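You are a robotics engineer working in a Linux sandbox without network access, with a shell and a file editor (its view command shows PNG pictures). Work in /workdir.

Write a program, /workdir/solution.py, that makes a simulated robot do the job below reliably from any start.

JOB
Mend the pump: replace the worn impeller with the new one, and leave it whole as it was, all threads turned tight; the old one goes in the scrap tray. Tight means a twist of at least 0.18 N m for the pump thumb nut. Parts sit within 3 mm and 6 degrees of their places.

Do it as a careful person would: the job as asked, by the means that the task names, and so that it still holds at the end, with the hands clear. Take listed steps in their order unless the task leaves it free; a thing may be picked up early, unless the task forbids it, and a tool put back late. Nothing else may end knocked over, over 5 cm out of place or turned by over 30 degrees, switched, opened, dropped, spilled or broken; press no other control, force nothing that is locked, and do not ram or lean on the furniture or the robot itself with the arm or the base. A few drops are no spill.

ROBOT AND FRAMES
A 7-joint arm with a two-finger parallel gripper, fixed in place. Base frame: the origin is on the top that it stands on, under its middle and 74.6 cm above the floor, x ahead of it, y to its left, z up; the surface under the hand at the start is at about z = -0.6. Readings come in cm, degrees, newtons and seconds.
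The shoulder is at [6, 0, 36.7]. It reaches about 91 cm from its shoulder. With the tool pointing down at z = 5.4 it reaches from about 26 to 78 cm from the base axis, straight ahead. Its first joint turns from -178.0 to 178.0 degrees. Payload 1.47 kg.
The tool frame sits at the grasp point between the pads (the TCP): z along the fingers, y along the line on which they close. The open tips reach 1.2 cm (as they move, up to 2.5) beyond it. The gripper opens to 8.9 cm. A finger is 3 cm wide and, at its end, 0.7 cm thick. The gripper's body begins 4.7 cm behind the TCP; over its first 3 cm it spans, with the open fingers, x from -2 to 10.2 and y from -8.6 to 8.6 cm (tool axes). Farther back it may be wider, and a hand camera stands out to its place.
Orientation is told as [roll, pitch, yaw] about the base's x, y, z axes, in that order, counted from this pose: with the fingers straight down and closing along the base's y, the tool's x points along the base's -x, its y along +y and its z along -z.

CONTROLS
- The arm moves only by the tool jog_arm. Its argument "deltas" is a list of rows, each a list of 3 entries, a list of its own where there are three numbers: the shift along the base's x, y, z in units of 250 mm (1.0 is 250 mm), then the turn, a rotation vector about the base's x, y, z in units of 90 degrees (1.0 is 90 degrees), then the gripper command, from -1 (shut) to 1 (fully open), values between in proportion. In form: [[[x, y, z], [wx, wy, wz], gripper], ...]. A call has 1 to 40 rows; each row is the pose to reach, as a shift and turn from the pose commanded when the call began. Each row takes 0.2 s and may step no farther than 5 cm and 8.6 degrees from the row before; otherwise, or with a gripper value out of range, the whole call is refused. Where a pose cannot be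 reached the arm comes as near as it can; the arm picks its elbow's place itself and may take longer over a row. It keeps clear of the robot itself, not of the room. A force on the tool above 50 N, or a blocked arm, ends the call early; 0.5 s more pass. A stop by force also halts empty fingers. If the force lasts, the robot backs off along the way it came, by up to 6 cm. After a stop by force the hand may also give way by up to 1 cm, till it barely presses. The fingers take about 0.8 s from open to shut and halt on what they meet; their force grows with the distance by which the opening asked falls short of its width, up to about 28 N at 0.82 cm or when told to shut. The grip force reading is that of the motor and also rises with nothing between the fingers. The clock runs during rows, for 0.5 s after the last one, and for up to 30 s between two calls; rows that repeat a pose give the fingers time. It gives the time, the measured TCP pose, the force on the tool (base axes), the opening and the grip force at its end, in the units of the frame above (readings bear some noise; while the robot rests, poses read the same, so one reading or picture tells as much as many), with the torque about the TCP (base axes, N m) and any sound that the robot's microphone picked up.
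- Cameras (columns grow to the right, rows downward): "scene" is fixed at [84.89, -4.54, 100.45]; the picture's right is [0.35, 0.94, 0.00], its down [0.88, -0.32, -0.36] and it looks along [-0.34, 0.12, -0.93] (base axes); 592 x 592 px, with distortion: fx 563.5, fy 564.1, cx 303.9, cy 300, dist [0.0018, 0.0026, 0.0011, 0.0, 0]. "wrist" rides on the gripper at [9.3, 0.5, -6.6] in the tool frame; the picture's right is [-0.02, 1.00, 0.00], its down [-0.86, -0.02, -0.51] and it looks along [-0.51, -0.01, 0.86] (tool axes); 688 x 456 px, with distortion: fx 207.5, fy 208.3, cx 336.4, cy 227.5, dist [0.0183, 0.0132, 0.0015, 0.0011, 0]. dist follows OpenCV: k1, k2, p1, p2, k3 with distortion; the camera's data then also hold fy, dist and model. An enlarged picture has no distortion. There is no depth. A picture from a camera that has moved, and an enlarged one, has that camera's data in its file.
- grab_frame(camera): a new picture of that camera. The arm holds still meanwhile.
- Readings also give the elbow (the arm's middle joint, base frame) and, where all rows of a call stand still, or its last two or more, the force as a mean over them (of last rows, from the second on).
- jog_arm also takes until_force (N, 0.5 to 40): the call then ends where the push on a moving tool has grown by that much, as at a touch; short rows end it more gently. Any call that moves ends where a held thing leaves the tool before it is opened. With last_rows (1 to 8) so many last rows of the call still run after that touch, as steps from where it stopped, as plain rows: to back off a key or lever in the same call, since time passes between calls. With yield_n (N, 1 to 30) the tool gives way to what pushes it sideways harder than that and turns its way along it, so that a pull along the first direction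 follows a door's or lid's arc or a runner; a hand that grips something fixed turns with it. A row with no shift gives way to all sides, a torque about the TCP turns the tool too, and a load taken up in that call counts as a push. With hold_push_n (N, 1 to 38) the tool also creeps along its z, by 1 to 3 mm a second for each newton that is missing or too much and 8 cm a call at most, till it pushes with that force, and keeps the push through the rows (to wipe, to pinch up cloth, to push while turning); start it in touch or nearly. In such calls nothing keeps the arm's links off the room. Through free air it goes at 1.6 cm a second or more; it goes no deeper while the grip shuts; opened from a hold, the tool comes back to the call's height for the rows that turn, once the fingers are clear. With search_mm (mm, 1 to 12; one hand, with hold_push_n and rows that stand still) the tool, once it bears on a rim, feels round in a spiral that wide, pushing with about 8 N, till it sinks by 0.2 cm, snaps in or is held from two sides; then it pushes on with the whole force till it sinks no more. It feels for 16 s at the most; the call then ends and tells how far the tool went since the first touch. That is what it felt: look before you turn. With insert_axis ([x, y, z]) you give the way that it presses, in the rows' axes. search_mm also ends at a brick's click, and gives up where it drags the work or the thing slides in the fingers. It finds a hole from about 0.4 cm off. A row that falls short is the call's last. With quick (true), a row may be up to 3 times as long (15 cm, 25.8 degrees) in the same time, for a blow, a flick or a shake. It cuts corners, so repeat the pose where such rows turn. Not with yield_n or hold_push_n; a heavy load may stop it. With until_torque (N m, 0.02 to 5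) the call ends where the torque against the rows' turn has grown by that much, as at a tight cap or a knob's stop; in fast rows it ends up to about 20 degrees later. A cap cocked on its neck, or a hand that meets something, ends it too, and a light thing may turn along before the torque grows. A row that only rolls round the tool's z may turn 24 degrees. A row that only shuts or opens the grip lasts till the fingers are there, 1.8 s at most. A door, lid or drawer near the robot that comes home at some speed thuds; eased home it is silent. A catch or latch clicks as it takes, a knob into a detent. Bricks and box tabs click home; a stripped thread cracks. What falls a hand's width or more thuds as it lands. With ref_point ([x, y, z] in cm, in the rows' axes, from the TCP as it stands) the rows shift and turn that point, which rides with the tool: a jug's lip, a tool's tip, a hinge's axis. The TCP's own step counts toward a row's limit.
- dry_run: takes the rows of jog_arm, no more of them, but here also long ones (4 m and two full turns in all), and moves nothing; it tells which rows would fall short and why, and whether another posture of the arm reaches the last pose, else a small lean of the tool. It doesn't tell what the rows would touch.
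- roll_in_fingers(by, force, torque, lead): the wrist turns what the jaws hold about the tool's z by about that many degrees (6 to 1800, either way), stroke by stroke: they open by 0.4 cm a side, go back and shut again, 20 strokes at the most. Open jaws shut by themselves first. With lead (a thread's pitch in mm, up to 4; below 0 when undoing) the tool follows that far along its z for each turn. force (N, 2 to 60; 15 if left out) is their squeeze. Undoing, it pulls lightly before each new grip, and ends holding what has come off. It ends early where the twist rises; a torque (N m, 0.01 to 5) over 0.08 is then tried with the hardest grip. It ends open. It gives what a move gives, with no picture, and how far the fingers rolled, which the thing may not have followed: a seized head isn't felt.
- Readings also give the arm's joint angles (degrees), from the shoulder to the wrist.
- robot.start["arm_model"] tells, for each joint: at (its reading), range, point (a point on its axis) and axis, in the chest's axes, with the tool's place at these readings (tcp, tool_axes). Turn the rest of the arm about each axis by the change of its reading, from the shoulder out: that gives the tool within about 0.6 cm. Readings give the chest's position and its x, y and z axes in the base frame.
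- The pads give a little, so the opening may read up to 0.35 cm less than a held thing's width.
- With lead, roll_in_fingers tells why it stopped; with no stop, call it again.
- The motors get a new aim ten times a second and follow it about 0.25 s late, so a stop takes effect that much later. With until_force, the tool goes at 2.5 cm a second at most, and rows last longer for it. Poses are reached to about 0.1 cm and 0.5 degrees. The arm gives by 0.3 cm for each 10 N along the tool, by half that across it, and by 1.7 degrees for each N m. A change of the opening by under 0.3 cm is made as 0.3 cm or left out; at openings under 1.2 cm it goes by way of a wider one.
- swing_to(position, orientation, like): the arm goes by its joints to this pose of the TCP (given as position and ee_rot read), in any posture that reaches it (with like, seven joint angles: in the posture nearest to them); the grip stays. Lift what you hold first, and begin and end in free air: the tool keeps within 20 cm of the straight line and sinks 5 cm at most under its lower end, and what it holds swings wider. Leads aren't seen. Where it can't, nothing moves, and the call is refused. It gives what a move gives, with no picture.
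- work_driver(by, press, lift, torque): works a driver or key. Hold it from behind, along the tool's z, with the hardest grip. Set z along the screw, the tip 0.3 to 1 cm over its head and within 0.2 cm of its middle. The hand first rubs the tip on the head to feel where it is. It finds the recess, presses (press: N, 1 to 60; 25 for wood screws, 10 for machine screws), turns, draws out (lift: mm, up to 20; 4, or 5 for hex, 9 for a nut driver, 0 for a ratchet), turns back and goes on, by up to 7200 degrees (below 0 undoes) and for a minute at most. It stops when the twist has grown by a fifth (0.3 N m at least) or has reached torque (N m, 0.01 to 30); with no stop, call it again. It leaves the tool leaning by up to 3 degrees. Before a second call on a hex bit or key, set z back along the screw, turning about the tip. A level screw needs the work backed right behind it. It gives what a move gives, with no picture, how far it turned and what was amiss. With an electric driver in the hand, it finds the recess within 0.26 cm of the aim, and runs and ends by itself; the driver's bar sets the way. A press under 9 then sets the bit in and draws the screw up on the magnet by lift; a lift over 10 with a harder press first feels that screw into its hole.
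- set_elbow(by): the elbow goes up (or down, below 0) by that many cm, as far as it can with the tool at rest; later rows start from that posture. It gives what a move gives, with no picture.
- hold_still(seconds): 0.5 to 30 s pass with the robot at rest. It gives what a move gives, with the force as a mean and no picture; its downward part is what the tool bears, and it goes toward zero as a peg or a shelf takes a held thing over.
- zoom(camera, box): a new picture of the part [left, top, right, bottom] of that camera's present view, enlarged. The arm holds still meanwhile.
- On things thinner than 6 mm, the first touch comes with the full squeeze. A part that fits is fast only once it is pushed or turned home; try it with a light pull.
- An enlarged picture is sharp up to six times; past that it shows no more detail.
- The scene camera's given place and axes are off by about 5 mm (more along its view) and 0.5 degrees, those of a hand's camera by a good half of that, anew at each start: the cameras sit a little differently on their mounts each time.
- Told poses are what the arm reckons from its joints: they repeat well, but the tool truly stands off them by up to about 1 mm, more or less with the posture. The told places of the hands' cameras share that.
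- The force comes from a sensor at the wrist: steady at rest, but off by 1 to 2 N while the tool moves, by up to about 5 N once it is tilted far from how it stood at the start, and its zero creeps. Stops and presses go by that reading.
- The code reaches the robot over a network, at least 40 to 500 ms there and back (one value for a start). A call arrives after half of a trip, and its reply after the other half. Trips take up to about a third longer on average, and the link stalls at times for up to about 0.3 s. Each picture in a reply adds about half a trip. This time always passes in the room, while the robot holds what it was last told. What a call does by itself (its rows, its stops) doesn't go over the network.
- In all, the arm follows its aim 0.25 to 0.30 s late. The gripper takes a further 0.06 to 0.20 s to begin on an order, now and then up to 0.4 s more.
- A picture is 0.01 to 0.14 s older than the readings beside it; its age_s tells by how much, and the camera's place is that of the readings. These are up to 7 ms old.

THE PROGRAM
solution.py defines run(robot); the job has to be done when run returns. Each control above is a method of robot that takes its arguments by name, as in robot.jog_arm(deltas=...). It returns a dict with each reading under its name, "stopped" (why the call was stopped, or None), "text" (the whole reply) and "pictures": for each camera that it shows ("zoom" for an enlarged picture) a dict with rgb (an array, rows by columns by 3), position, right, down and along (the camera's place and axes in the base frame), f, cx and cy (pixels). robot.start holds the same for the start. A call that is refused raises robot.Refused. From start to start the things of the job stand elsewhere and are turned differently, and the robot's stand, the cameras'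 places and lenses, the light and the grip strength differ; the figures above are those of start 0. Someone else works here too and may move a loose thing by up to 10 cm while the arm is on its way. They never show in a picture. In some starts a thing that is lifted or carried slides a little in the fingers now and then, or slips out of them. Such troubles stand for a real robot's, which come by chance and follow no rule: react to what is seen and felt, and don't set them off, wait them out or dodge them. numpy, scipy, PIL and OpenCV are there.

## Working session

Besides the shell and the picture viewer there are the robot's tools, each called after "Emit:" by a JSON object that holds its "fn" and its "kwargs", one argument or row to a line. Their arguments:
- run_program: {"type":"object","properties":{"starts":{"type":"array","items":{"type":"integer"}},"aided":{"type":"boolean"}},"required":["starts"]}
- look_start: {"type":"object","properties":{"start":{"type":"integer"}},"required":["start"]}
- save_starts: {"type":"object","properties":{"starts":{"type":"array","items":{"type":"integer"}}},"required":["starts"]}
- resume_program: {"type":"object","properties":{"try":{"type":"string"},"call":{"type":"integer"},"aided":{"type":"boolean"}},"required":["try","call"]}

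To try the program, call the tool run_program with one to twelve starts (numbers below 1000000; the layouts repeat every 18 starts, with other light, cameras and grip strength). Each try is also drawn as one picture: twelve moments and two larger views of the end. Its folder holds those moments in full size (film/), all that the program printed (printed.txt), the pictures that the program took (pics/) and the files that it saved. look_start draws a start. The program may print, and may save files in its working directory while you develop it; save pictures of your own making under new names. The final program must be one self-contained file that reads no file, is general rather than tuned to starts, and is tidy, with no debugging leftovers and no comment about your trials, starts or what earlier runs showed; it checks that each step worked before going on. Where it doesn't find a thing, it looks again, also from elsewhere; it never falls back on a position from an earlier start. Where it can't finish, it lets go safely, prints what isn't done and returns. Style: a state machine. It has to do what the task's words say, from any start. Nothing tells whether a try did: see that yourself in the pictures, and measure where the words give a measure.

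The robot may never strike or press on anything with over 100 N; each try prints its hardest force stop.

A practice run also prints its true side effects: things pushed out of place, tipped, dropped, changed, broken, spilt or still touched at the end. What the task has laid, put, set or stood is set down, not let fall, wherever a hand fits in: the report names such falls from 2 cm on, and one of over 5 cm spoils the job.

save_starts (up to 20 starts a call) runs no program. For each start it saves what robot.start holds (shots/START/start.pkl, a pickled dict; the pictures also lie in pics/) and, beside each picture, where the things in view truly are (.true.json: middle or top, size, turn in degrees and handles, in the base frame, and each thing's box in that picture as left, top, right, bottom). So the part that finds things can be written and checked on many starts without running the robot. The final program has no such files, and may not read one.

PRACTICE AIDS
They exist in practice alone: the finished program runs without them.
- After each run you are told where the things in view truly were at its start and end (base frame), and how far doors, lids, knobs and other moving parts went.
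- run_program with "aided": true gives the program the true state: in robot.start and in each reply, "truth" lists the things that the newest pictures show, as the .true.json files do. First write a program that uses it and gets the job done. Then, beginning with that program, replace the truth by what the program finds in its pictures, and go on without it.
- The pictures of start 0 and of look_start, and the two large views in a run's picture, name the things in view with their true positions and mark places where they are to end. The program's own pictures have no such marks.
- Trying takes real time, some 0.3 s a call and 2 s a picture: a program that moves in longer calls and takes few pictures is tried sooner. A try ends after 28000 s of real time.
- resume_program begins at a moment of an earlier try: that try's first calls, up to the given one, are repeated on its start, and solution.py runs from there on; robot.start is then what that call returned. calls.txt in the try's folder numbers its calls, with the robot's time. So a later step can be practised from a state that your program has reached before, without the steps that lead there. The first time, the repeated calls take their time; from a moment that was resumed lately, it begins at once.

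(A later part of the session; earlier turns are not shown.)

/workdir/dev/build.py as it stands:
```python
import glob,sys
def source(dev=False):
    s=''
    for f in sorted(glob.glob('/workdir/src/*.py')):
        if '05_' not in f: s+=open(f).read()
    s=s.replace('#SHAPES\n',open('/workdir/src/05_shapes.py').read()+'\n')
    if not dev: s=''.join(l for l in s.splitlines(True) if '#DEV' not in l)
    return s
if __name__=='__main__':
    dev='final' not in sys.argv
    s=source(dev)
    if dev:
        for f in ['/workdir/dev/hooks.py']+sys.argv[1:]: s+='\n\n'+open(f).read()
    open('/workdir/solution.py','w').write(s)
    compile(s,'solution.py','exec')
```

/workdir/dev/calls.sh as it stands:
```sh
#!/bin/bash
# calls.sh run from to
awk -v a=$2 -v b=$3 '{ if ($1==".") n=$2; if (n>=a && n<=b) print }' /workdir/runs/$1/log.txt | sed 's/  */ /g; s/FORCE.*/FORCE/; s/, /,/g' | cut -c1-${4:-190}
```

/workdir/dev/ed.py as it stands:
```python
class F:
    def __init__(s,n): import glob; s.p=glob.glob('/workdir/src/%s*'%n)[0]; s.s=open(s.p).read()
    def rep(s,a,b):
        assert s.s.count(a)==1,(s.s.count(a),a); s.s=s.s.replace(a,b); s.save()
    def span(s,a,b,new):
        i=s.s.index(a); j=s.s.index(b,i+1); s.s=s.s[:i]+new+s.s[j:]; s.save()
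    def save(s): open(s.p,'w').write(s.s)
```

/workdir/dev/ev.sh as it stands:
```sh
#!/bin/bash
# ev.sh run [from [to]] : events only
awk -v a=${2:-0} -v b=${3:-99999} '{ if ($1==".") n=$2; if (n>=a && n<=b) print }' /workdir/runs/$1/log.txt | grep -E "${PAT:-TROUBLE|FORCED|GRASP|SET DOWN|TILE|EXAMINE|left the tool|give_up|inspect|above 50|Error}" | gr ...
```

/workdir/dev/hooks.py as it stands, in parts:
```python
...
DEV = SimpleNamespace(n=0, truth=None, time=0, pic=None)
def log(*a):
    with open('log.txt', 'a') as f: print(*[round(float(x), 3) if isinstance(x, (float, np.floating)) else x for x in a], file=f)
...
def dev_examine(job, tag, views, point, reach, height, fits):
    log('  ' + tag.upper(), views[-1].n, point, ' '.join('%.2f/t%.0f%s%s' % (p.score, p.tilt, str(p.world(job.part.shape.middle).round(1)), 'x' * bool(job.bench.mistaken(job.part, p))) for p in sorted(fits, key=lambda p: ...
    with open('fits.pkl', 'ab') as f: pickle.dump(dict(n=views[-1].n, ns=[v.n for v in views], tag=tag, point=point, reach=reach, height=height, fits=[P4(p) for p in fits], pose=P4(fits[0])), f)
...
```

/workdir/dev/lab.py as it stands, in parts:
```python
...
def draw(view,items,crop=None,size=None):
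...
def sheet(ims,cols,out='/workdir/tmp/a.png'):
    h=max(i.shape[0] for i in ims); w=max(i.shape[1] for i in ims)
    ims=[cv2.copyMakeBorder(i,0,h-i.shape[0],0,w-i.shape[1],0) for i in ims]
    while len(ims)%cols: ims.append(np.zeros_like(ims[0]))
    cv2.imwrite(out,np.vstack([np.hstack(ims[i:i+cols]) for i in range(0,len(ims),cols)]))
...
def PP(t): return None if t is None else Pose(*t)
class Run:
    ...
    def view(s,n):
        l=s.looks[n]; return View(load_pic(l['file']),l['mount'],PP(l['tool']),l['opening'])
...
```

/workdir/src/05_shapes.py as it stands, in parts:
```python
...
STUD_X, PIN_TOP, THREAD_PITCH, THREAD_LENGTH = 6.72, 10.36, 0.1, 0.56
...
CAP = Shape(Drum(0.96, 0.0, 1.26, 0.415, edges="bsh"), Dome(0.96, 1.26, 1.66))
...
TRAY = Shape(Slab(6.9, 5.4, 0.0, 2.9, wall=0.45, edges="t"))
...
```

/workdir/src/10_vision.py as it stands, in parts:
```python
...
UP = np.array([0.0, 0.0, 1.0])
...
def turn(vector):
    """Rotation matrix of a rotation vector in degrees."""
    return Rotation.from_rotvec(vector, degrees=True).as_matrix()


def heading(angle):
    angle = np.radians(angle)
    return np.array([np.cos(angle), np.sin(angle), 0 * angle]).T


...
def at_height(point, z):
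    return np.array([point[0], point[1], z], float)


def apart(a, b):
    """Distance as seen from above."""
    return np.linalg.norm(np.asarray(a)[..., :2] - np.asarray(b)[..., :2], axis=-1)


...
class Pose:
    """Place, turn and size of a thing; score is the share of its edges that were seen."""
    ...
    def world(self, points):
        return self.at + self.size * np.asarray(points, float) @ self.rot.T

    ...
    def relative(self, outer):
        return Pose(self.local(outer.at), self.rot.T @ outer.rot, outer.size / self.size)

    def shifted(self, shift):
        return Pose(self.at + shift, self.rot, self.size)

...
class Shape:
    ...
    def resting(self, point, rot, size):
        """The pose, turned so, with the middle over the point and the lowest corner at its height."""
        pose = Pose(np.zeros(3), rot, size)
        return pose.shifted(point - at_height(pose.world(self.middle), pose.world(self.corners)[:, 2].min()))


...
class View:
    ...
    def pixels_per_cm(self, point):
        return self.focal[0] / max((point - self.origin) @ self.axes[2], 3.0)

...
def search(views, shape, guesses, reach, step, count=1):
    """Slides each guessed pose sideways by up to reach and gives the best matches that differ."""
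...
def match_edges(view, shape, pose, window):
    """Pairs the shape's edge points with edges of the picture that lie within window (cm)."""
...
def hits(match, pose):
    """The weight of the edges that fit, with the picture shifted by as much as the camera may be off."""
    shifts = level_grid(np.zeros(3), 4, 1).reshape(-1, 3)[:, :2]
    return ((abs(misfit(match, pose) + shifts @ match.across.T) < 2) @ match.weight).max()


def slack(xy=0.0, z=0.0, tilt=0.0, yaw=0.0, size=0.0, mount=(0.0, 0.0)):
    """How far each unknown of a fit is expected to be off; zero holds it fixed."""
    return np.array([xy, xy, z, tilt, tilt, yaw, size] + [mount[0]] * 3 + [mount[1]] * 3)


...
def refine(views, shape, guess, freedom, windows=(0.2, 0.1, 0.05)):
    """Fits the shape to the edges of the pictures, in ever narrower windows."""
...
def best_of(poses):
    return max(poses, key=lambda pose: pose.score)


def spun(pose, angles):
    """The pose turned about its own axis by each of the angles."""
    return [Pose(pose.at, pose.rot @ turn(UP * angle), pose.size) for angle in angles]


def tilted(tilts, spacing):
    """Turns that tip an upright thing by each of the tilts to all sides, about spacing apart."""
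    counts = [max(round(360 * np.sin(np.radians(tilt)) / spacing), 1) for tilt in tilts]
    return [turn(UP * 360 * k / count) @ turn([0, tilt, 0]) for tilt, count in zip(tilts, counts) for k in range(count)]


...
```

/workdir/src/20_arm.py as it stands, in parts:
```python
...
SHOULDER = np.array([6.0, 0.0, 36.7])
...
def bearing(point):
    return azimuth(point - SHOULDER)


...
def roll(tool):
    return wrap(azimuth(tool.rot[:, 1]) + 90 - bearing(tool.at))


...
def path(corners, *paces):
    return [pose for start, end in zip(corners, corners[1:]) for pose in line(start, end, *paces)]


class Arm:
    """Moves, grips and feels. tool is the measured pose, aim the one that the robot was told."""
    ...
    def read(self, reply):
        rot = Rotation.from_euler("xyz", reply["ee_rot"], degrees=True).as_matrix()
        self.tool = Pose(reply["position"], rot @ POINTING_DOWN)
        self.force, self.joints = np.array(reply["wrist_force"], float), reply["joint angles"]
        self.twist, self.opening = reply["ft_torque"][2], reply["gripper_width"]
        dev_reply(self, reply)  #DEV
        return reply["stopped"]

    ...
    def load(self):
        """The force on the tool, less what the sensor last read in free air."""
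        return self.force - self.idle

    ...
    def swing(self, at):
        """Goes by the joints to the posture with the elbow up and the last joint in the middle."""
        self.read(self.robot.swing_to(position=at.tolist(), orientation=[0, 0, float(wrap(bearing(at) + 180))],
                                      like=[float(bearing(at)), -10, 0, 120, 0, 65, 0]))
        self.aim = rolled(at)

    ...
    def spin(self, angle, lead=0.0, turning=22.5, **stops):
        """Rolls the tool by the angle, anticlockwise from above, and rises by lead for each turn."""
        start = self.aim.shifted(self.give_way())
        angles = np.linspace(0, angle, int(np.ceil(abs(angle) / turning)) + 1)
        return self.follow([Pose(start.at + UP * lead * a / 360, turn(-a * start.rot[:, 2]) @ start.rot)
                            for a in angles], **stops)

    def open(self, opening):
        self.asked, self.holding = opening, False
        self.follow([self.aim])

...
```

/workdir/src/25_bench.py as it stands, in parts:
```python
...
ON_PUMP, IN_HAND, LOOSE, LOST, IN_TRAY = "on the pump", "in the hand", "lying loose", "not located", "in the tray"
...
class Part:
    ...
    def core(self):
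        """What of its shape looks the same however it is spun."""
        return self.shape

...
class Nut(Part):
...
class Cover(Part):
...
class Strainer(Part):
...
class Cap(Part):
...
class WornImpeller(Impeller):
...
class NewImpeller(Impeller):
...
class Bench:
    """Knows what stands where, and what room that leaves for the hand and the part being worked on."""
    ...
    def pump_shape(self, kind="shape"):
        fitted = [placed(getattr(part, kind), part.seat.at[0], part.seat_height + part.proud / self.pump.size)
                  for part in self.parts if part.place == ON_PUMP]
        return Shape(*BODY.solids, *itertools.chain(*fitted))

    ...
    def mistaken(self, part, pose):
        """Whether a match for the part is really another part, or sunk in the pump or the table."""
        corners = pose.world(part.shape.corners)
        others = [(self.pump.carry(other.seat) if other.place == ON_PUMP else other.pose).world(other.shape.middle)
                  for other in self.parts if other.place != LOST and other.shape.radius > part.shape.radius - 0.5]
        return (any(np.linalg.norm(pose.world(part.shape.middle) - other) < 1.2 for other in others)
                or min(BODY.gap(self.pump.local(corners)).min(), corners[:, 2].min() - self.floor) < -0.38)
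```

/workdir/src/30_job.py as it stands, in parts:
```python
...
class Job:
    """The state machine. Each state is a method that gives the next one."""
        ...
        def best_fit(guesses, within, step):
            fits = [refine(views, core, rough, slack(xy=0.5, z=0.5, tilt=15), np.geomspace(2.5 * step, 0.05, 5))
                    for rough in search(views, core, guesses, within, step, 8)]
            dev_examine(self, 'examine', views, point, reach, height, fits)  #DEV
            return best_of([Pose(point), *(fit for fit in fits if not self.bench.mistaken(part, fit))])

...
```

```bash
cd /workdir && export PAT="TROUBLE|FORCED|GRASP|examined|left the tool|give_up|inspect|above 50|Error"; for s in 3 9 4 10; do echo == $s; dev/ev.sh 018_start$s | sed -E 's/d\(tool\) \[[^]]*\]//' | awk '!s[$0]++' | head -42; done
```

```text
== 3
FORCED DROP cover a [51.71 30.7 14.38]
 FIT 162 cover examined score 0.78 [52.08 30.57 11.08] yaw 130.5 tilt 0.1  TRUE [52.0,30.6,11.1] 130.0 0
GRASP 12.71 [52.08 30.57 11.24] roll 0.24 lean 0.0 span 5.43 mid [0. 0. 0.16] axis [0. 0. -1.]
 FIT 194 cover examined score 0.87 [34.97 56.74 2.08] yaw 157.0 tilt 0.0  TRUE [34.9,56.7,2.2] 157.0 0
FORCED DROP cover A [50.82 31.72 15.18]
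 FIT 216 cover examined score 0.81 [50.12 32.17 13.25] yaw -48.7 tilt 12.6  TRUE [50.1,32.2,13.3] 131.0 13
GRASP 19.83 [50.31 32.01 13.45] roll -74.30 lean 0.0 span 5.42 mid [-0.24 -0. 0.19] axis [-0.22 0. -0.98]
 FIT 249 cover examined score 0.86 [35.02 56.73 2.08] yaw 49.2 tilt 0.1  TRUE [35.0,56.7,2.2] -131.0 0
TROUBLE fetch cover it is no longer where it was
 FIT 270 cover examined score 0.86 [27.24 52.24 2.08] yaw 48.5 tilt 0.0  TRUE [27.2,52.2,2.2] -131.0 0
FORCED DROP cover B [31. 57.66 8.32]
 FIT 300 cover examined score 0.86 [31.5 59.06 2.09] yaw 71.1 tilt 0.0  TRUE [31.5,59.0,2.2] -109.0 0
FORCED DROP cover E [47.7 26.9 17.1]
 FIT 320 cover examined score 0.22 [52.43 30.18 10.58] yaw 0.0 tilt 2.0  TRUE [46.0,10.8,2.3] 109.0 139
 FIT 328 cover examined score 0.19 [52.7 29.58 10.99] yaw -60.1 tilt 18.8  TRUE [46.0,10.8,2.3] 109.0 139
 FIT 336 cover examined score 0.21 [51.46 31.65 10.45] yaw -0.0 tilt 1.6  TRUE [46.0,10.8,2.3] 109.0 139
 FIT 360 cover examined score 0.13 [74.75 22.24 2.31] yaw 175.1 tilt 147.1  TRUE [46.0,10.8,2.3] 109.0 139
 FIT 376 cover examined score 0.13 [36.04 31.58 2.62] yaw 137.7 tilt 135.2  TRUE [46.0,10.8,2.3] 109.0 139
 FIT 392 cover examined score 0.19 [38.48 -2.36 2.34] yaw 179.6 tilt 160.7  TRUE [46.0,10.8,2.3] 109.0 139
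 FIT 408 cover examined score 0.19 [26.58 31.9 2.16] yaw -0.2 tilt 159.6  TRUE [46.0,10.8,2.3] 109.0 139
 FIT 424 cover examined score 0.00 [61.72 35.98 2.23] yaw 0.0 tilt 0.0  TRUE [46.0,10.8,2.3] 109.0 139
 FIT 440 cover examined score 0.16 [72.74 21.42 2.19] yaw -180.0 tilt 166.3  TRUE [46.0,10.8,2.3] 109.0 139
 FIT 448 cover examined score 0.20 [56.18 -1.84 2.68] yaw -52.9 tilt 135.9  TRUE [46.0,10.8,2.3] 109.0 139
STATE give_up cover call 448 t 991.6
== 9
FORCED DROP shaft cap a [41.03 2.2 16.04]
 FIT 203 shaft cap examined score 0.73 [41.03 2.15 9.7] yaw 0.0 tilt 0.5  TRUE [41.0,2.1,9.7] 27.0 0
FORCED DROP shaft cap A [40.44 1.54 15.03]
 FIT 227 shaft cap examined score 0.67 [40.61 0.1 7.85] yaw 132.1 tilt 87.1  TRUE [40.6,0.1,7.8] -139.0 87
GRASP 347.75 [40.8 1.22 10.14] roll 82.10 lean 0.0 span 2.29 mid [-1.13 -0.07 2.29] axis [0.71 -0.71 -0.05]
 FIT 259 shaft cap examined score 0.69 [54.93 26.32 0.54] yaw -28.3 tilt 87.4  TRUE [54.9,26.3,0.6] 64.0 88
GRASP 54.99 [55.69 25.94 2.69] roll -54.13 lean -10.0 span 1.85 mid [-0.5 -0. 2.07] axis [0.98 -0. -0.22]
TROUBLE retrieve shaft cap the fingers did not get hold of it
 FIT 285 shaft cap examined score 0.69 [45.04 24.72 0.58] yaw 20.4 tilt 87.6  TRUE [45.0,24.7,0.6] -83.0 88
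GRASP 54.50 [45.89 24.8 2.69] roll -26.21 lean -10.0 span 1.85 mid [-0.5 0. 2.07] axis [0.98 0. -0.21]
 FIT 319 shaft cap examined score 0.74 [54.92 27.2 0.48] yaw 0.0 tilt 0.5  TRUE [54.9,27.1,0.5] -48.0 0
FORCED DROP shaft cap B [54.98 27.12 8.2]
 FIT 349 shaft cap examined score 0.71 [50.67 34.79 0.46] yaw 0.0 tilt 1.4  TRUE [50.6,34.7,0.5] -55.0 0
FORCED DROP shaft cap A [40.97 2.7 14.3]
 FIT 373 shaft cap examined score 0.75 [40.97 4.29 8.] yaw -94.3 tilt 125.8  TRUE [40.9,4.2,8.0] 12.0 127
GRASP 309.89 [40.97 4.19 10.72] roll 78.59 lean -30.0 span 1.85 mid [1.45 -0. 2.31] axis [0.99 -0. 0.1]
 FIT 405 shaft cap examined score 0.42 [54.82 27.15 0.59] yaw -176.5 tilt 86.9  TRUE [54.9,27.1,0.6] -76.0 88
 FIT 421 shaft cap examined score 0.21 [62.41 38.15 1.23] yaw -96.0 tilt 65.7 
 FIT 437 shaft cap examined score 0.20 [65.95 41.74 1.31] yaw -36.8 tilt 105.5 
 FIT 453 shaft cap examined score 0.32 [43.76 9.55 0.65] yaw 49.2 tilt 71.6 
 FIT 461 shaft cap examined score 0.27 [46.33 9.06 0.94] yaw -143.9 tilt 68.8 
 FIT 477 shaft cap examined score 0.20 [30.11 31.75 1.1] yaw 142.4 tilt 60.3 
 FIT 485 shaft cap examined score 0.22 [43.47 7.49 9.8] yaw 130.7 tilt 50.8 
 FIT 501 shaft cap examined score 0.25 [69.56 8.91 1.94] yaw 0.0 tilt 25.6 
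 FIT 517 shaft cap examined score 0.38 [44.92 7.88 0.67] yaw 23.2 tilt 70.8 
 FIT 525 shaft cap examined score 0.37 [45. 7.78 0.55] yaw 33.9 tilt 70.9 
STATE give_up shaft cap call 525 t 1397.2
== 4
FORCED DROP nut A [46.58 8.62 14.99]
 FIT 141 nut examined score 0.76 [44.57 8.25 10.24] yaw -175.1 tilt 89.8  TRUE [44.6,8.3,10.3] 100.0 90
GRASP 226.54 [44.82 6.77 11.85] roll 89.91 lean 10.0 span 1.78 mid [1.2 0. 1.85] axis [0. -1. -0.]
 FIT 173 nut examined score 0.70 [59.57 -2.12 0.35] yaw -165.0 tilt 90.0  TRUE [59.6,-2.1,0.5] -75.0 90
GRASP 44.25 [61.06 -1.72 2.16] roll 16.77 lean -30.0 span 2.69 mid [-0.51 0. 2.2] axis [0.87 -0. -0.5]
 FIT 207 nut examined score 0.74 [59.67 -2.31 -0.05] yaw 0.0 tilt 0.2  TRUE [59.7,-2.3,0.1] -8.0 0
FORCED DROP nut B [59.72 -2.31 6.79]
 FIT 237 nut examined score 0.64 [63.49 -2.14 0.33] yaw 56.9 tilt 89.9  TRUE [63.6,-2.1,0.5] -36.0 90
GRASP 50.04 [64.17 -1.21 2.12] roll 54.95 lean -20.0 span 2.69 mid [-0.53 0. 1.91] axis [0.94 -0. -0.34]
 FIT 271 nut examined score 0.77 [63.65 -2.11 -0.04] yaw 0.0 tilt 0.2  TRUE [63.7,-2.1,0.1] -158.0 0
FORCED DROP nut E [39.12 4.97 24.8]
 FIT 289 nut examined score 0.22 [40.32 11.98 11.99] yaw -33.3 tilt 41.6 
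 FIT 297 nut examined score 0.13 [47.87 9.81 11.57] yaw 60.0 tilt 24.1 
 FIT 305 nut examined score 0.12 [31.89 15.28 10.73] yaw -167.8 tilt 68.7 
 FIT 321 nut examined score 0.70 [37.81 1.12 -0.04] yaw 180.0 tilt 179.8 
GRASP 278.39 [38.37 0.87 2.12] roll 154.26 lean 45.0 span 2.69 mid [-1.03 -0. 1.9] axis [-0.71 0. 0.71]
 FIT 356 nut examined score 0.68 [60. -2.34 0.31] yaw -166.0 tilt 89.9  TRUE [60.1,-2.4,0.5] -77.0 90
GRASP 49.49 [58.55 -2.68 1.93] roll 15.83 lean 55.0 span 2.69 mid [-0.31 0. 2.03] axis [-0.57 -0. -0.82]
 FIT 390 nut examined score 0.73 [59.96 -2.27 -0.06] yaw 0.0 tilt 0.0  TRUE [60.0,-2.3,0.1] -112.0 0
== 10
FORCED DROP shaft cap A [30.79 -32.92 13.14]
 FIT 193 shaft cap examined score 0.77 [30.41 -34.7 7.57] yaw 147.3 tilt 137.1  TRUE [30.4,-34.7,7.6] 54.0 137
GRASP 668.93 [30.42 -33.46 10.33] roll -39.07 lean 0.0 span 2.34 mid [1.23 -0.06 2.76] axis [0.34 -0.59 0.73]
TROUBLE retrieve shaft cap it is caught on something
 FIT 213 shaft cap examined score 0.79 [30.37 -34.57 7.55] yaw -178.9 tilt 144.4  TRUE [30.4,-34.5,7.6] 62.0 145
GRASP 645.12 [30.4 -34.22 10.63] roll -51.00 lean -20.0 span 2.34 mid [1.38 -0.06 2.77] axis [0.28 -0.58 0.76]
TROUBLE retrieve shaft cap the fingers did not get hold of it
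 FIT 231 shaft cap examined score 0.77 [29.82 -34.36 7.25] yaw 180.0 tilt 178.9  TRUE [29.9,-34.3,7.3] 70.0 179
GRASP 672.63 [30.02 -33.97 10.33] roll -61.68 lean 35.0 span 1.88 mid [-1.41 0. 2.78] axis [-0.59 0.01 0.81]
 FIT 268 shaft cap examined score 0.82 [44.79 -23.42 -0.07] yaw 180.0 tilt 179.6 
GRASP 257.10 [44.13 -22.42 2.09] roll -26.60 lean 55.0 span 1.88 mid [-0.98 -0. 2.15] axis [-0.82 -0. 0.57]
 FIT 302 shaft cap examined score 0.73 [45.2 -23.49 0.06] yaw 135.8 tilt 89.4  TRUE [45.2,-23.5,0.2] -134.0 90
GRASP 70.06 [44.58 -22.9 2.19] roll -12.74 lean 45.0 span 1.87 mid [-0.82 0. 2.02] axis [-0.7 -0. -0.71]
TROUBLE retrieve shaft cap it found no way there; nothing moved
TROUBLE regroup shaft cap it found no way there; nothing moved
STATE give_up shaft cap call 325 t 726.5
```

```bash
cd /workdir && dev/calls.sh 018_start10 300 316 | cut -c1-220; grep -n -A3 "^ *3[01][0-9]" runs/018_start10/calls.txt | sed -n 8,20p | cut -c1-250; cat > tmp/t.py <<'EOF'
exec(open('dev/lab.py').read())
r=Run('018_start9'); ims=[]
for n in (405,517):
    f=[f for f in r.fits if f['n']==n and 'examined' in f['tag']][0]
    for k in f['ns']: ims.append(draw(r.view(k),[(CAP,PP(f['pose']))],2.5,300))
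sheet(ims,4)
EOF
python3 tmp/t.py
```

```text
 . 301 692.3 arrive<move [41.29,-24.42,30.24] [-0.2,0.1,10.5] F [0.8,-0.3,0.4] T 0.02 w 8.87 J [-81 -9 45 128 7 58 129]
 EXAMINE 302 [ 45.19 -23.49 -0.77] 0.73/t89[ 45.2 -23.5 0.1] 0.50/t81[ 45.3 -23.6 0.1] TRUE [45.2,-23.5,0.2] -134.0 90
 EXAMINE 302 [ 45.19 -23.49 -0.77] 0.41/t60[ 45.2 -23.5 0.2] 0.37/t69[ 45.2 -23.6 0.1] TRUE [45.2,-23.5,0.2] -134.0 90
 FIT 302 shaft cap examined score 0.73 [ 45.2 -23.49 0.06] yaw 135.8 tilt 89.4 d(tool) [-0.85 -0.91 -0.81] TRUE [45.2,-23.5,0.2] -134.0 90
STATE retrieve shaft cap call 302 t 692.3
GRASP 70.061 [ 44.58 -22.9 2.19] roll -12.742 lean 45.0 span 1.875 middle in tool [-0.82 0. 2.02] axis [-0.7 -0. -0.71]
 . 304 705.3 arrive<move [41.5,-20.01,19.74] [-0.1,44.9,136.6] F [0.7,-0.1,0.2] T -0.01 w 2.72 J [-120 -42 89 168 -34 -40 66]
 . 305 711.5 feel<travel [41.48,-20.01,6.38] [-0.1,45.0,136.6] F [0.9,0.0,0.3] T -0.04 w 2.69 J [-142 -70 128 158 -8 -60 73]
 . 306 712.6 arrive<move [41.48,-20.01,6.39] [-0.1,45.0,136.6] F [0.8,-0.2,0.4] T -0.02 w 2.69 J [-142 -70 128 158 -8 -60 73]
 . 307 715.9 feel<take [44.56,-22.83,2.15] [-0.1,44.9,136.6] F [0.7,-0.1,0.1] T -0.03 w 2.69 J [-149 -78 131 146 -7 -59 74]
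 . 308 717.2 open<grip [44.57,-22.84,2.24] [-0.1,44.9,136.6] F [0.6,0.0,0.2] T -0.03 w 1.84 J [-149 -78 131 146 -7 -59 74]
 . 309 720.4 feel<retrieve [41.46,-19.97,6.42] [-0.1,44.9,136.6] F [0.6,0.0,0.1] T -0.02 w 1.84 J [-141 -71 127 158 -9 -60 74]
 . 310 723.2 arrive<creep [41.49,-19.98,7.17] [0.2,-0.1,136.7] F [0.8,0.0,-0.3] T 0.02 w 1.84 J [-169 -56 122 113 -116 -52 140]
 . 311 726.5 arrive<move [41.46,-19.93,30.31] [0.2,-0.1,136.7] F [0.5,0.0,0.0] T 0.01 w 1.84 J [-156 -45 95 102 -134 -78 152]
TROUBLE retrieve shaft cap it found no way there; nothing moved
STATE regroup shaft cap call 312 t 726.5
TROUBLE regroup shaft cap it found no way there; nothing moved
STATE regroup shaft cap call 313 t 726.5
TROUBLE regroup shaft cap it found no way there; nothing moved
STATE regroup shaft cap call 314 t 726.5
TROUBLE regroup shaft cap it found no way there; nothing moved
STATE regroup shaft cap call 315 t 726.5
TROUBLE regroup shaft cap it found no way there; nothing moved
STATE regroup shaft cap call 316 t 726.5
TROUBLE regroup shaft cap it found no way there; nothing moved
STATE regroup shaft cap call 317 t 726.5
TROUBLE regroup shaft cap it found no way there; nothing moved
STATE regroup shaft cap call 318 t 726.5
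TROUBLE regroup shaft cap it found no way there; nothing moved
STATE regroup shaft cap call 319 t 726.5
TROUBLE regroup shaft cap it found no way there; nothing moved
STATE regroup shaft cap call 320 t 726.5
TROUBLE regroup shaft cap it found no way there; nothing moved
STATE regroup shaft cap call 321 t 726.5
TROUBLE regroup shaft cap it found no way there; nothing moved
STATE regroup shaft cap call 322 t 726.5
TROUBLE regroup shaft cap it found no way there; nothing moved
STATE regroup shaft cap call 323 t 726.5
TROUBLE regroup shaft cap it found no way there; nothing moved
STATE regroup shaft cap call 324 t 726.5
TROUBLE regroup shaft cap it found no way there; nothing moved
STATE give_up shaft cap call 325 t 726.5
SET DOWN 34.781 [ 47.35 -19.86 2.04] roll 130.656 lean -20.0 tilt 24.46
307:307 715.9 s jog_arm
308:308 717.2 s jog_arm
309:309 720.4 s jog_arm
310:310 723.2 s jog_arm
311:311 726.5 s jog_arm
312:312 731.1 s dry_run
313:313 731.3 s dry_run
314:314 731.5 s dry_run
315:315 731.7 s dry_run
316:316 746.7 s jog_arm
317:317 747.8 s jog_arm
318:318 750.3 s jog_arm
319:319 752.5 s jog_arm
```

View /workdir/tmp/a.png

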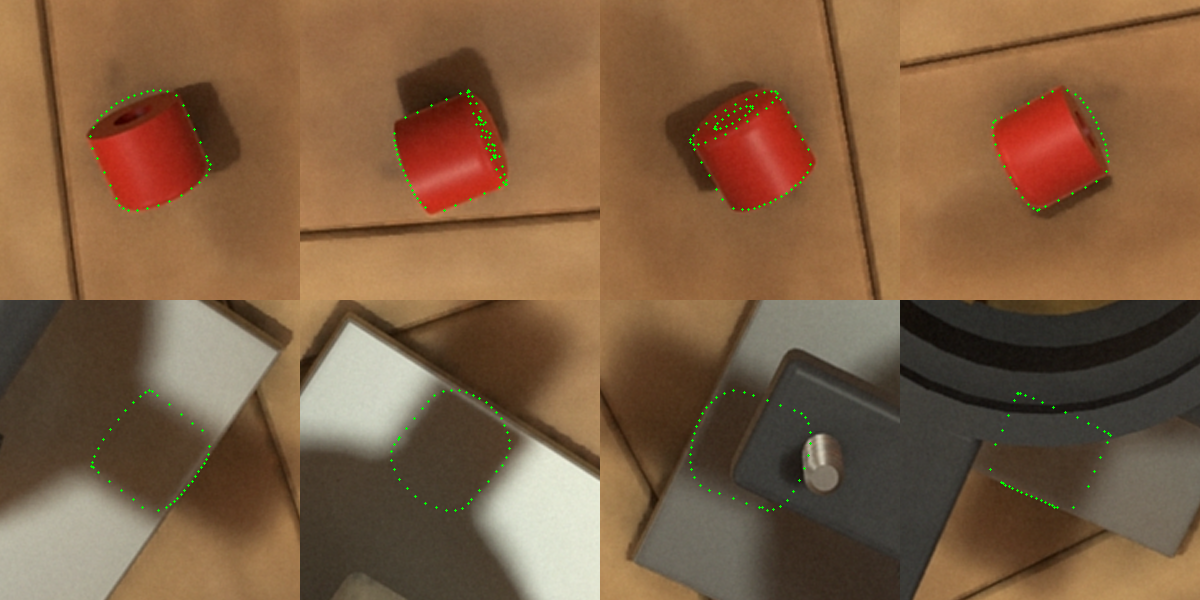

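```bash
cd /workdir && cat >> dev/lab.py <<'EOF'
def exam_views(r,f):
    l=r.looks[f['n']]; parts=[Nut(STUD_X),Nut(-STUD_X),Cover(),Strainer(),Cap(),WornImpeller(),NewImpeller(place=LOST)]
    for p,pl,po in zip(parts,l['places'],l['poses']): p.place,p.pose=pl,PP(po)
    b=Bench(parts,PP(l['pump']),PP(l['tray']),None); vs=[r.view(k) for k in f['ns']]
    for v in vs: v.screens=[(b.pump_shape(),b.pump),(TRAY,b.tray)]
    return b,parts[l['index']],vs
def fake_job(r,f):
    b,part,vs=exam_views(r,f); j=Job.__new__(Job); j.bench,j.part,j.parts=b,part,b.parts; j.look_around=lambda *a:vs; return j
EOF
cat > tmp/t.py <<'EOF'
exec(open('dev/lab.py').read())
r=Run('018_start9')
f=[f for f in r.fits if f['n']==405 and 'examined' in f['tag']][0]
b,part,vs=exam_views(r,f); p=PP(f['pose']); core=CAP; size=p.size
def about(p,rot): return Pose(p.world(core.middle)-size*rot@core.middle,rot,size)
good=refine(vs,core,about(p,p.rot@turn([180,0,0])),slack(xy=0.5,z=0.5,tilt=15),np.geomspace(0.22,0.05,5))
print('flipped',good.score,good.tilt,good.world(core.middle))
guesses = [Pose(p.world(core.middle) + UP * z - size * rot @ core.middle, rot, size) for z in np.linspace(-0.4, 0.4, 5) for rot in tilted(np.arange(0, 181, 15), 15)]
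for ro in search(vs,core,guesses,0.5,0.06,8):
    ft=refine(vs,core,ro,slack(xy=0.5,z=0.5,tilt=15),np.geomspace(0.15,0.05,5))
    print('%.2f'%ro.score,'off %.0f'%good.relative(ro).tilt,ro.world(core.middle)-good.world(core.middle),'-> %.2f off %.0f'%(ft.score,good.relative(ft).tilt))
print(search(vs,core,[good],0.5,0.06)[0].score)
for v in vs:
    m=match_edges(v,core,good,0.05); print(m.tried,len(m.points),hits(m,good), v.pixels_per_cm(good.at), refine([v],core,good,slack(xy=0.2)).at-good.at)
sheet([draw(v,[(CAP,good)],1.5,300) for v in vs],4)
EOF
python3 tmp/t.py
```

```text
flipped 0.7159205 87.3981674329105 [54.967 27.183  0.588]
0.53 off 27 [ 0.034 -0.037 -0.001] -> 0.41 off 9
0.47 off 98 [-0.026 -0.097  0.199] -> 0.34 off 101
0.47 off 83 [-0.026 -0.037  0.199] -> 0.36 off 90
0.46 off 87 [-0.026 -0.037  0.199] -> 0.36 off 87
0.43 off 147 [-0.206 -0.097 -0.201] -> 0.34 off 165
0.34 off 67 [-0.146  0.083  0.199] -> 0.27 off 70
0.32 off 82 [ 0.034 -0.037 -0.201] -> 0.26 off 79
0.31 off 85 [ 0.034 -0.037 -0.401] -> 0.25 off 82
0.5016174666378477
69 59 58.786922 32.87669110018006 [ 0.012 -0.001  0.   ]
40 38 37.89275 32.40429573970067 [-0.011  0.001  0.   ]
40 39 38.0 32.24348617768269 [ 0.014 -0.011  0.   ]
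69 64 56.74899 32.675220925066654 [-0.014  0.003  0.   ]
```

View /workdir/tmp/a.png

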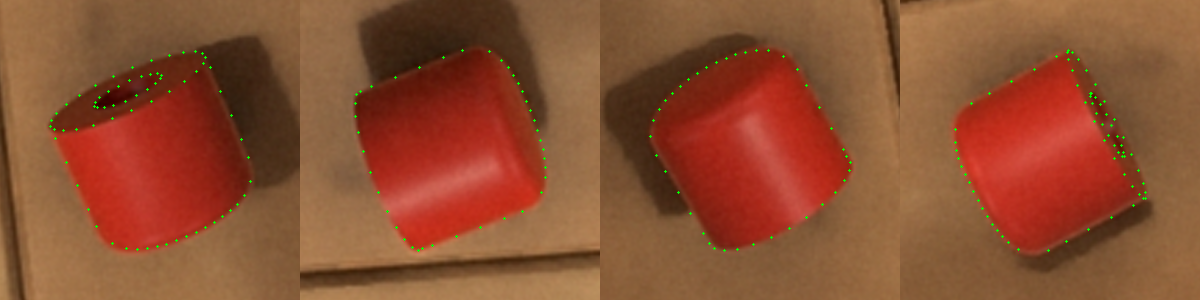

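```bash
cd /workdir && python3 - <<'EOF'
import sys; sys.path.insert(0,'dev')
from ed import F
F('10').rep("heights = np.arange(self.low + 0.15, self.high - 0.05, 0.3)[:, None]","heights = np.arange(self.low + 0.12, self.high - 0.05, 0.12 * max(self.radius, 1))[:, None]")
EOF
cat > tmp/t.py <<'EOF'
exec(open('dev/lab.py').read())
for name in sys.argv[1:]:
    r=Run(name); done=set()
    for f in r.fits:
        if f['tag']!='examine' or f['n'] in done or 'pump' not in r.looks[f['n']]: continue
        done.add(f['n'])
        b,part,vs=exam_views(r,f); core=part.core; size=b.pump.size
        if core.radius>2: continue
        point,reach,height=f['point'],f['reach'],f['height']; grain=0.04+0.05*core.radius
        t=time.time()
        fit=lambda g:refine(vs,core,g,slack(xy=0.5,z=0.5,tilt=15),np.geomspace(2.5*grain,0.05,5))
        ok=lambda fs:best_of([Pose(point),*(x for x in fs if not b.mistaken(part,x))])
        about=lambda p,rot:Pose(p.world(core.middle)-size*p.rot@rot@core.middle,p.rot@rot,size)
        gs=[core.resting(point+UP*z,rot,size) for z in np.arange(0,height,5*grain) for rot in tilted(np.arange(0,181,22.5),22.5)]
        fits=[fit(g) for g in search(vs,core,gs,reach,grain,8)]; p0=ok(fits); t0=time.time()
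        pa=ok([p0,fit(p0),fit(fit(about(p0,turn([180,0,0]))))]); t1=time.time()
        pb=ok([p0,*(fit(fit(about(p0,rot))) for rot in tilted((0,90,180),90))]); t2=time.time()
        pc=ok([p0,*(fit(fit(about(p0,rot))) for rot in tilted((0,60,120,180),60))]); t3=time.time()
        best=best_of([pa,pb,pc])
        print(name[2:],f['n'],part.name[:5],' '.join('%.2f/%3.0f'%(p.score,best.relative(p).tilt) for p in (p0,pa,pb,pc)),'tilt %.0f'%best.tilt,'t %.0f %.0f %.0f'%(t0-t,t2-t1,t3-t2),flush=True)
EOF
export OMP_NUM_THREADS=1 OPENBLAS_NUM_THREADS=1; python3 tmp/t.py 018_start9 017_start9 > tmp/o1.txt & python3 tmp/t.py 018_start10 018_start4 017_start12 > tmp/o2.txt; wait; cat tmp/o1.txt tmp/o2.txt
```

```text
8_start9 203 shaft 0.77/  0 0.77/  0 0.77/  0 0.77/  0 tilt 1 t 6 1 2
8_start9 227 shaft 0.73/  0 0.73/  0 0.73/  0 0.73/  0 tilt 87 t 6 1 2
8_start9 259 shaft 0.70/  0 0.70/  0 0.70/  0 0.70/  0 tilt 87 t 2 1 2
8_start9 285 shaft 0.72/  0 0.73/  0 0.72/  0 0.72/  0 tilt 88 t 2 1 2
8_start9 319 shaft 0.78/  0 0.78/  0 0.78/  0 0.78/  0 tilt 1 t 2 1 2
8_start9 349 shaft 0.73/  0 0.73/  0 0.73/  0 0.73/  0 tilt 2 t 2 1 2
8_start9 373 shaft 0.79/  0 0.79/  0 0.79/  0 0.79/  0 tilt 126 t 6 1 2
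8_start9 405 shaft 0.75/  0 0.75/  0 0.75/  0 0.75/  0 tilt 87 t 2 1 2
8_start9 421 shaft 0.27/ 88 0.27/ 88 0.28/  0 0.27/ 88 tilt 75 t 2 1 2
8_start9 437 shaft 0.22/  0 0.22/  0 0.22/  0 0.22/  0 tilt 4 t 2 1 2
8_start9 453 shaft 0.36/  0 0.36/  0 0.36/  0 0.36/  0 tilt 72 t 2 1 2
8_start9 461 shaft 0.32/  1 0.32/  0 0.32/  1 0.32/  1 tilt 70 t 2 1 2
8_start9 477 shaft 0.24/  0 0.24/  0 0.24/  0 0.24/  0 tilt 104 t 2 1 2
8_start9 485 shaft 0.23/  0 0.24/  0 0.23/  0 0.23/  0 tilt 51 t 6 1 2
8_start9 501 shaft 0.25/  0 0.25/  0 0.25/  0 0.25/  0 tilt 74 t 2 1 2
8_start9 517 shaft 0.37/  0 0.37/  0 0.37/  0 0.37/  0 tilt 68 t 2 1 2
8_start9 525 shaft 0.31/ 83 0.39/ 88 0.39/  0 0.38/ 92 tilt 80 t 2 1 2
7_start9 209 shaft 0.67/  0 0.67/  0 0.67/  0 0.67/  0 tilt 87 t 6 1 2
7_start9 217 shaft 0.22/ 98 0.23/102 0.24/  0 0.22/ 98 tilt 23 t 5 1 2
7_start9 225 shaft 0.30/  0 0.30/  0 0.30/  0 0.30/  0 tilt 94 t 6 1 2
7_start9 241 shaft 0.32/ 11 0.38/  3 0.39/  0 0.39/  0 tilt 73 t 2 1 2
7_start9 249 shaft 0.34/  0 0.34/  0 0.34/  0 0.34/  0 tilt 72 t 2 1 2
7_start9 257 shaft 0.32/ 90 0.32/ 90 0.32/ 90 0.33/  0 tilt 92 t 2 1 2
7_start9 273 shaft 0.28/  0 0.28/  0 0.28/  0 0.28/  0 tilt 70 t 2 1 2
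7_start9 289 shaft 0.34/170 0.34/170 0.35/  0 0.35/  0 tilt 4 t 2 1 2
7_start9 297 shaft 0.33/  0 0.34/  0 0.33/  0 0.33/  0 tilt 33 t 2 1 2
7_start9 305 shaft 0.32/ 89 0.32/ 89 0.32/  2 0.35/  0 tilt 90 t 2 1 1
8_start10 193 shaft 0.78/  0 0.79/  0 0.79/  0 0.79/  0 tilt 137 t 5 1 2
8_start10 213 shaft 0.80/  0 0.80/  0 0.80/  0 0.80/  0 tilt 144 t 5 1 2
8_start10 231 shaft 0.79/  0 0.79/  0 0.79/  0 0.79/  0 tilt 179 t 6 1 2
8_start10 268 shaft 0.83/  0 0.83/  0 0.83/  0 0.83/  0 tilt 180 t 2 1 2
8_start10 302 shaft 0.77/  0 0.77/  0 0.77/  0 0.77/  0 tilt 89 t 2 1 2
8_start4 141 thumb 0.76/  0 0.76/  0 0.76/  0 0.76/  0 tilt 90 t 6 1 2
8_start4 173 thumb 0.70/  0 0.70/  0 0.70/  0 0.70/  0 tilt 90 t 2 1 2
8_start4 207 thumb 0.74/  0 0.74/  0 0.74/  0 0.74/  0 tilt 0 t 2 1 2
8_start4 237 thumb 0.64/  0 0.64/  0 0.64/  0 0.64/  0 tilt 90 t 2 1 2
8_start4 271 thumb 0.77/  0 0.77/  0 0.77/  0 0.77/  0 tilt 0 t 2 1 2
8_start4 289 thumb 0.23/  2 0.26/  0 0.25/  0 0.25/  0 tilt 41 t 6 1 2
8_start4 297 thumb 0.13/ 98 0.14/ 97 0.15/  0 0.14/ 97 tilt 75 t 6 1 2
8_start4 305 thumb 0.16/179 0.17/  0 0.16/179 0.16/179 tilt 87 t 6 1 2
8_start4 321 thumb 0.70/  0 0.70/  0 0.70/  0 0.70/  0 tilt 180 t 2 1 2
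8_start4 356 thumb 0.68/  0 0.68/  0 0.68/  0 0.68/  0 tilt 90 t 2 1 2
8_start4 390 thumb 0.74/  0 0.75/  0 0.74/  0 0.74/  0 tilt 0 t 2 1 2
7_start12 850 thumb 0.71/  0 0.71/  0 0.71/  0 0.71/  0 tilt 90 t 2 1 2
7_start12 882 thumb 0.72/  0 0.73/  0 0.72/  0 0.72/  0 tilt 90 t 2 1 2
7_start12 918 thumb 0.74/  0 0.74/  0 0.74/  0 0.74/  0 tilt 1 t 2 1 2
```

```bash
cd /workdir && cat > tmp/e.py <<'EOF'
import sys; sys.path.insert(0,'dev')
from ed import F
F('00').span("HINT = ","PIXEL_MIDDLE","""# The share of a thing's edges that the pictures have to show
HINT = 0.29   # to be worth a closer look,
SEEN = 0.42   # for a big thing, which nothing else is like,
FOUND = 0.52  # for a part,
SURE = 0.62   # and to leave no doubt about how it lies.
""")
f=F('30')
f.rep("if pose.score < (SEEN + SURE) / 2:","if pose.score < FOUND:")
f.span("        def best_fit(guesses, within, step):","            guesses = spun(pose, range(0, part.symmetry, 3))",'''        def fit(guess):
            return refine(views, core, guess, slack(xy=0.5, z=0.5, tilt=15), np.geomspace(2.5 * grain, 0.05, 5))

        def best(fits):
            dev_examine(self, 'examine', views, point, reach, height, fits)  #DEV
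            return best_of([Pose(point), *(pose for pose in fits if not self.bench.mistaken(part, pose))])

        guesses = [core.resting(point + UP * z, rot, size) for z in np.arange(0, height, 5 * grain)
                   for rot in tilted(np.arange(0, 181, spacing), spacing)]
        pose = best([fit(rough) for rough in search(views, core, guesses, reach, grain, 8)])
        # A stubby part looks much the same from its ends and from the side, so these are tried as well.
        turns = [pose.rot @ rot for rot in tilted((0, 90, 180), 90)]
        pose = best([fit(fit(Pose(pose.world(core.middle) - size * rot @ core.middle, rot, size))) for rot in turns])
        if part.symmetry and pose.score > SEEN:
''')
f.rep("pose.score > SEEN), None)","pose.score > FOUND), None)")
f.rep("tilted((0, part.side, 180), 15)","tilted((0, *part.sides, 180), 15)")
f=F('25')
f.rep("    side = 90        # its tilt when it lies on its side","    sides = (90,)    # the tilts with which it can lie on its side")
f.rep("[[0], [self.side], [180]]","[[0], self.sides[:1], [180]]")
f.rep("waists, tip, side, steady = [(5.56, 0.4, 3.33), (2.78, 3.33, 6.03)], 1.1, 118, 45","waists, tip, sides, steady = [(5.56, 0.4, 3.33), (2.78, 3.33, 6.03)], 1.1, (118, 139), 45")
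f.rep("waists, tip, side, steady = [(4.45, 0.29, 3.07), (7.6, 0.0, 0.29)], 1.1, 120, 50","waists, tip, sides, steady = [(4.45, 0.29, 3.07), (7.6, 0.0, 0.29)], 1.1, (120,), 50")
f.rep("waists, tip, side, steady = [(1.75, 0.93, 2.11), (5.8, 0.0, 0.27)], 1.12, 148, 70","waists, tip, sides, steady = [(1.75, 0.93, 2.11), (5.8, 0.0, 0.27)], 1.12, (148,), 70")
EOF
python3 tmp/e.py; cat > tmp/x.py <<'EOF'
def run(robot):
    arm = Arm(robot); log('start', arm.tool.at, arm.joints, arm.contortion)
    home = dict(position=list(map(float, arm.tool.at)), orientation=robot.start['ee_rot'], like=list(arm.joints))
    pump = np.array([31.4, -32.0, 0]); cands = []
    for z in (33, 42):
        for r in (28, 40, 52, 62):
            for db in (0, 30, -30): cands.append((z, r, db))
    for z, r, db in cands:
        at = at_height(SHOULDER + r * heading(bearing(pump) + db), z)
        try: arm.swing(at)
        except robot.Refused as e: print(z, r, db, 'no', end='; '); continue
        print(z, r, db, 'YES', np.round(arm.joints), DEV.time)
        try: arm.read(robot.swing_to(**home))
        except robot.Refused as e: print('no way back'); return
EOF
python3 dev/build.py tmp/x.py
```

```text
(no output)
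```

Emit:
{"fn": "resume_program", "kwargs": {
  "try": "018_start10",
  "call": 311,
  "aided": true
}}

```text
start 10: the program ran to its end; ended at 732 s after 24 calls; force stops 0; side effects: drainer cap is still touched; picture: runs/019_start10/film.png
truly, at the start (base frame, cm): drain pump middle [31.4, -32.0, 4.3], turned -64.0 degrees; new impeller middle [22.1, -8.1, 1.1], turned -121.0 degrees; lint strainer middle [30.7, -32.4, 9.1], turned -64.0 degrees; pump cover middle [30.7, -32.4, 11.1], turned -64.0 degrees; pump thumb nut middle [27.9, -26.5, 9.5], turned -26.0 degrees; pump thumb nut middle [33.6, -38.3, 9.5], turned 78.0 degrees; drainer scrap top [51.9, -48.5, -0.4], turned -25.0 degrees; pump leaflet middle [58.9, -1.3, 12.5], turned -47.0 degrees; spare part board middle [17.5, -9.2, -0.4], turned -58.0 degrees
truly, at the end (base frame, cm): drain pump middle [31.2, -31.8, 4.3], turned -64.0 degrees; new impeller middle [22.1, -8.1, 1.1], turned -121.0 degrees; lint strainer middle [33.8, -9.3, 0.7], turned -30.0 degrees; pump cover middle [59.9, -32.5, 2.2], turned -31.0 degrees; shaft cap middle [40.9, -19.4, 28.1], turned -55.0 degrees; pump thumb nut middle [38.8, -18.5, 0.1], turned 38.0 degrees; pump thumb nut middle [47.8, -30.4, 0.1], turned 56.0 degrees; worn impeller middle [30.5, -32.1, 7.3], turned -72.0 degrees; drainer scrap top [51.9, -48.5, -0.4], turned -25.0 degrees; pump leaflet middle [58.9, -1.3, 12.5], turned -47.0 degrees; spare part board middle [17.5, -9.2, -0.4], turned -58.0 degrees; scrap tray middle [51.9, -48.5, 0.7], turned -25.0 degrees
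33 28 0 no; 33 28 30 no; 33 28 -30 no; 33 40 0 no; 33 40 30 no; 33 40 -30 no; 33 52 0 no; 33 52 30 no; 33 52 -30 no; 33 62 0 no; 33 62 30 no; 33 62 -30 no; 42 28 0 no; 42 28 30 no; 42 28 -30 no; 42 40 0 no; 42 40 30 no; 42 40 -30 no; 42 52 0 no; 42 52 30 no; 42 52 -30 no; 42 62 0 no; 42 62 30 no; 42 62 -30 no;
```

```bash
cd /workdir && cat > tmp/t.py <<'EOF'
exec(open('dev/lab.py').read())
import re
s=pickle.load(open('shots/0/start.pkl','rb')); m=s['arm_model']; print({k:(v if k!='joints' else v[:2]) for k,v in m.items()}); print([j['range'] for j in m['joints']], s['chest position'])
def fk(joints):
    tool = Pose(m["tcp"], np.transpose(m["tool_axes"]))
    for joint, angle in zip(m["joints"][::-1], joints[::-1]):
        rot = turn(np.multiply(joint["axis"], angle - joint["at"]))
        tool = Pose(joint["point"] + rot @ (tool.at - joint["point"]), rot @ tool.rot)
    return tool.shifted(s['chest position'])
print(fk(s['joint angles']).at, fk(s['joint angles']).rot)
for g in ([0,-10,0,120,0,65,0],[0,-10,0,120,0,70,0],[0,-10,0,110,0,80,0],[0,-10,0,100,0,90,0],[0,0,0,100,0,80,0]): t=fk(g); print(g,t.at,t.tilt,roll(t))
for f in sorted(glob.glob('runs/01[5-8]*/log.txt')):
    L=[l for l in open(f) if l.startswith('   .')]
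    for a,b in zip(L,L[1:]):
        if ('swing<unwind' in b) or ('swing<survey' in b and '018' in f) or ' 311 726.5' in a:
            J=np.array(re.search(r'J \[(.*)\]',a)[1].split(),float); K=np.array(re.search(r'J \[(.*)\]',b)[1].split(),float)
            goal=[bearing(fk(K).at),-10,0,110,0,80,0]
            P=np.array([fk(j).at for j in np.linspace(J,goal,13)])
            print(f[5:16],J.astype(int),'->',K.astype(int),'z0 %.0f zmin %.0f rmax %.0f'%(P[0,2],P[:,2].min(),apart(P,SHOULDER).max()))
EOF
python3 tmp/t.py
```

```text
{'at': [106.29, -39.06, -75.51, 126.84, -40.46, 70.27, -129.37], 'range': [[-175.0, 175.0], [-116.0, 118.0], [-175.0, 175.0], [-3.0, 181.0], [-175.0, 175.0], [-95.0, 178.0], [-175.0, 175.0]], 'point': [[6.0, 0.0, 0.0], [6.0, 0.0, 0.0], [11.18, -17.72, 22.75], [15.77, -15.32, 23.58], [41.29, 8.03, 17.51], [41.29, 8.03, 17.51], [46.08, 13.91, 7.79]], 'axis': [[0.0, 0.0, 1.0], [-0.9599, -0.2805, 0.0], [0.1768, -0.6048, 0.7765], [-0.451, 0.6514, 0.6101], [0.5942, 0.7292, -0.3394], [-0.7753, 0.6316, -0.0004], [-0.0008, -0.0017, -1.0]], 'slides': [False, False, False, False, False, False, False], 'tcp': [46.07, 13.88, -7.19], 'tool_axes': [[-1.0, -0.0036, 0.0008], [-0.0036, 1.0, -0.0017], [-0.0008, -0.0017, -1.0]]}Traceback (most recent call last):
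  File "/workdir/tmp/t.py", line 3, in <module>
    s=pickle.load(open('shots/0/start.pkl','rb')); m=s['arm_model']; print({k:(v if k!='joints' else v[:2]) for k,v in m.items()}); print([j['range'] for j in m['joints']], s['chest position'])
                                                                                                                                                               ~^^^^^^^^^^
KeyError: 'joints'
```

```bash
cd /workdir && python3 - <<'EOF'
s=open('tmp/t.py').read()
s=s.replace("; print({k:(v if k!='joints' else v[:2]) for k,v in m.items()}); print([j['range'] for j in m['joints']], s['chest position'])","")
a=s.index('    for joint, angle in zip'); b=s.index("    return tool.shifted")
s=s[:a]+'''    for point, axis, angle in reversed([*zip(m["point"], m["axis"], np.subtract(joints, m["at"]))]):
        rot = turn(angle * np.array(axis))
        tool = Pose(point + rot @ (tool.at - point), rot @ tool.rot)
'''+s[b:]
open('tmp/t.py','w').write(s)
EOF
python3 tmp/t.py
```

```text
[46.104 13.875 29.525] [[-1.    -0.004 -0.   ]
 [-0.004  1.    -0.002]
 [ 0.    -0.002 -1.   ]]
[0, -10, 0, 120, 0, 65, 0] [50.654  0.004 38.108] 174.99314297045 -0.005653849519376308
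[0, -10, 0, 120, 0, 70, 0] [48.531  0.004 37.352] 180.0 -0.005940141429562118
[0, -10, 0, 110, 0, 80, 0] [48.77   0.004 43.468] 180.0 -0.005565328964479477
[0, -10, 0, 100, 0, 90, 0] [47.942  0.003 49.534] 180.0 -0.005261486757063949
[0, 0, 0, 100, 0, 80, 0] [53.938  0.003 43.002] 180.0 -0.005004808724606846
017_start12 [-42  30  70 103 -30  68   7] -> [  3  -2   8 118   0  63   0] z0 30 zmin 29 rmax 54
017_start12 [ 130  -54  -73  125  -51   82 -102] -> [ 24 -15  -1 132   0  63   0] z0 30 zmin 30 rmax 43
017_start3/ [ -7  40  75  97 -40  75 -13] -> [41 15  2 98  0 68  0] z0 30 zmin 28 rmax 55
017_start5/ [-64  44 125 141 -37  72 -22] -> [ 40 -21  -1 136   0  64   1] z0 31 zmin 21 rmax 43
018_start10 [-93 -48  61 117  40  91 138] -> [-118  -36   -3  136   -2   79    2] z0 40 zmin 40 rmax 43
018_start10 [-100  -38   61  136   35   69  -29] -> [-40 -17  -1 133   0  64   0] z0 30 zmin 30 rmax 43
018_start10 [-156  -45   95  102 -134  -78  152] -> [-158  -60  118  110 -114  -43    2] z0 31 zmin 31 rmax 61
018_start10 [-159  -49  101   91 -131  -81   13] -> [-37 -11   0 128   0  63   0] z0 30 zmin 30 rmax 63
018_start3/ [  42  -26    6  130    3   76 -134] -> [-40 -36  -1 137  -1  79   1] z0 40 zmin 40 rmax 43
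018_start3/ [ -6  40  74  97 -40  75 -14] -> [41 15  1 97  0 68  0] z0 30 zmin 28 rmax 55
018_start4/ [  87  -41  -60  118  -34   86 -143] -> [-56 -35   0 136   0  79   0] z0 40 zmin 40 rmax 43
018_start9/ [-102  -51   61  116   43   93  129] -> [-56 -35  -1 136  -1  79   1] z0 40 zmin 40 rmax 43
018_start9/ [ 68 -40 -54 140 -34  70  30] -> [  4 -24   0 138   0  65   0] z0 31 zmin 31 rmax 43
```

```bash
cd /workdir && cat > tmp/x.py <<'EOF'
def run(robot):
    arm = Arm(robot); arm.asked = 0
    pump = np.array([31.4, -32.0, 0])
    for k in range(3):
        arm.spin(arm.joints[6] / (3 - k))
        try: arm.swing(at_height((arm.tool.at + pump) / 2, 33))
        except robot.Refused as e: print(np.round(arm.joints), 'no', end='; '); continue
        print('YES', np.round(arm.joints), DEV.time); return
EOF
python3 dev/build.py tmp/x.py
```

```text
(no output)
```

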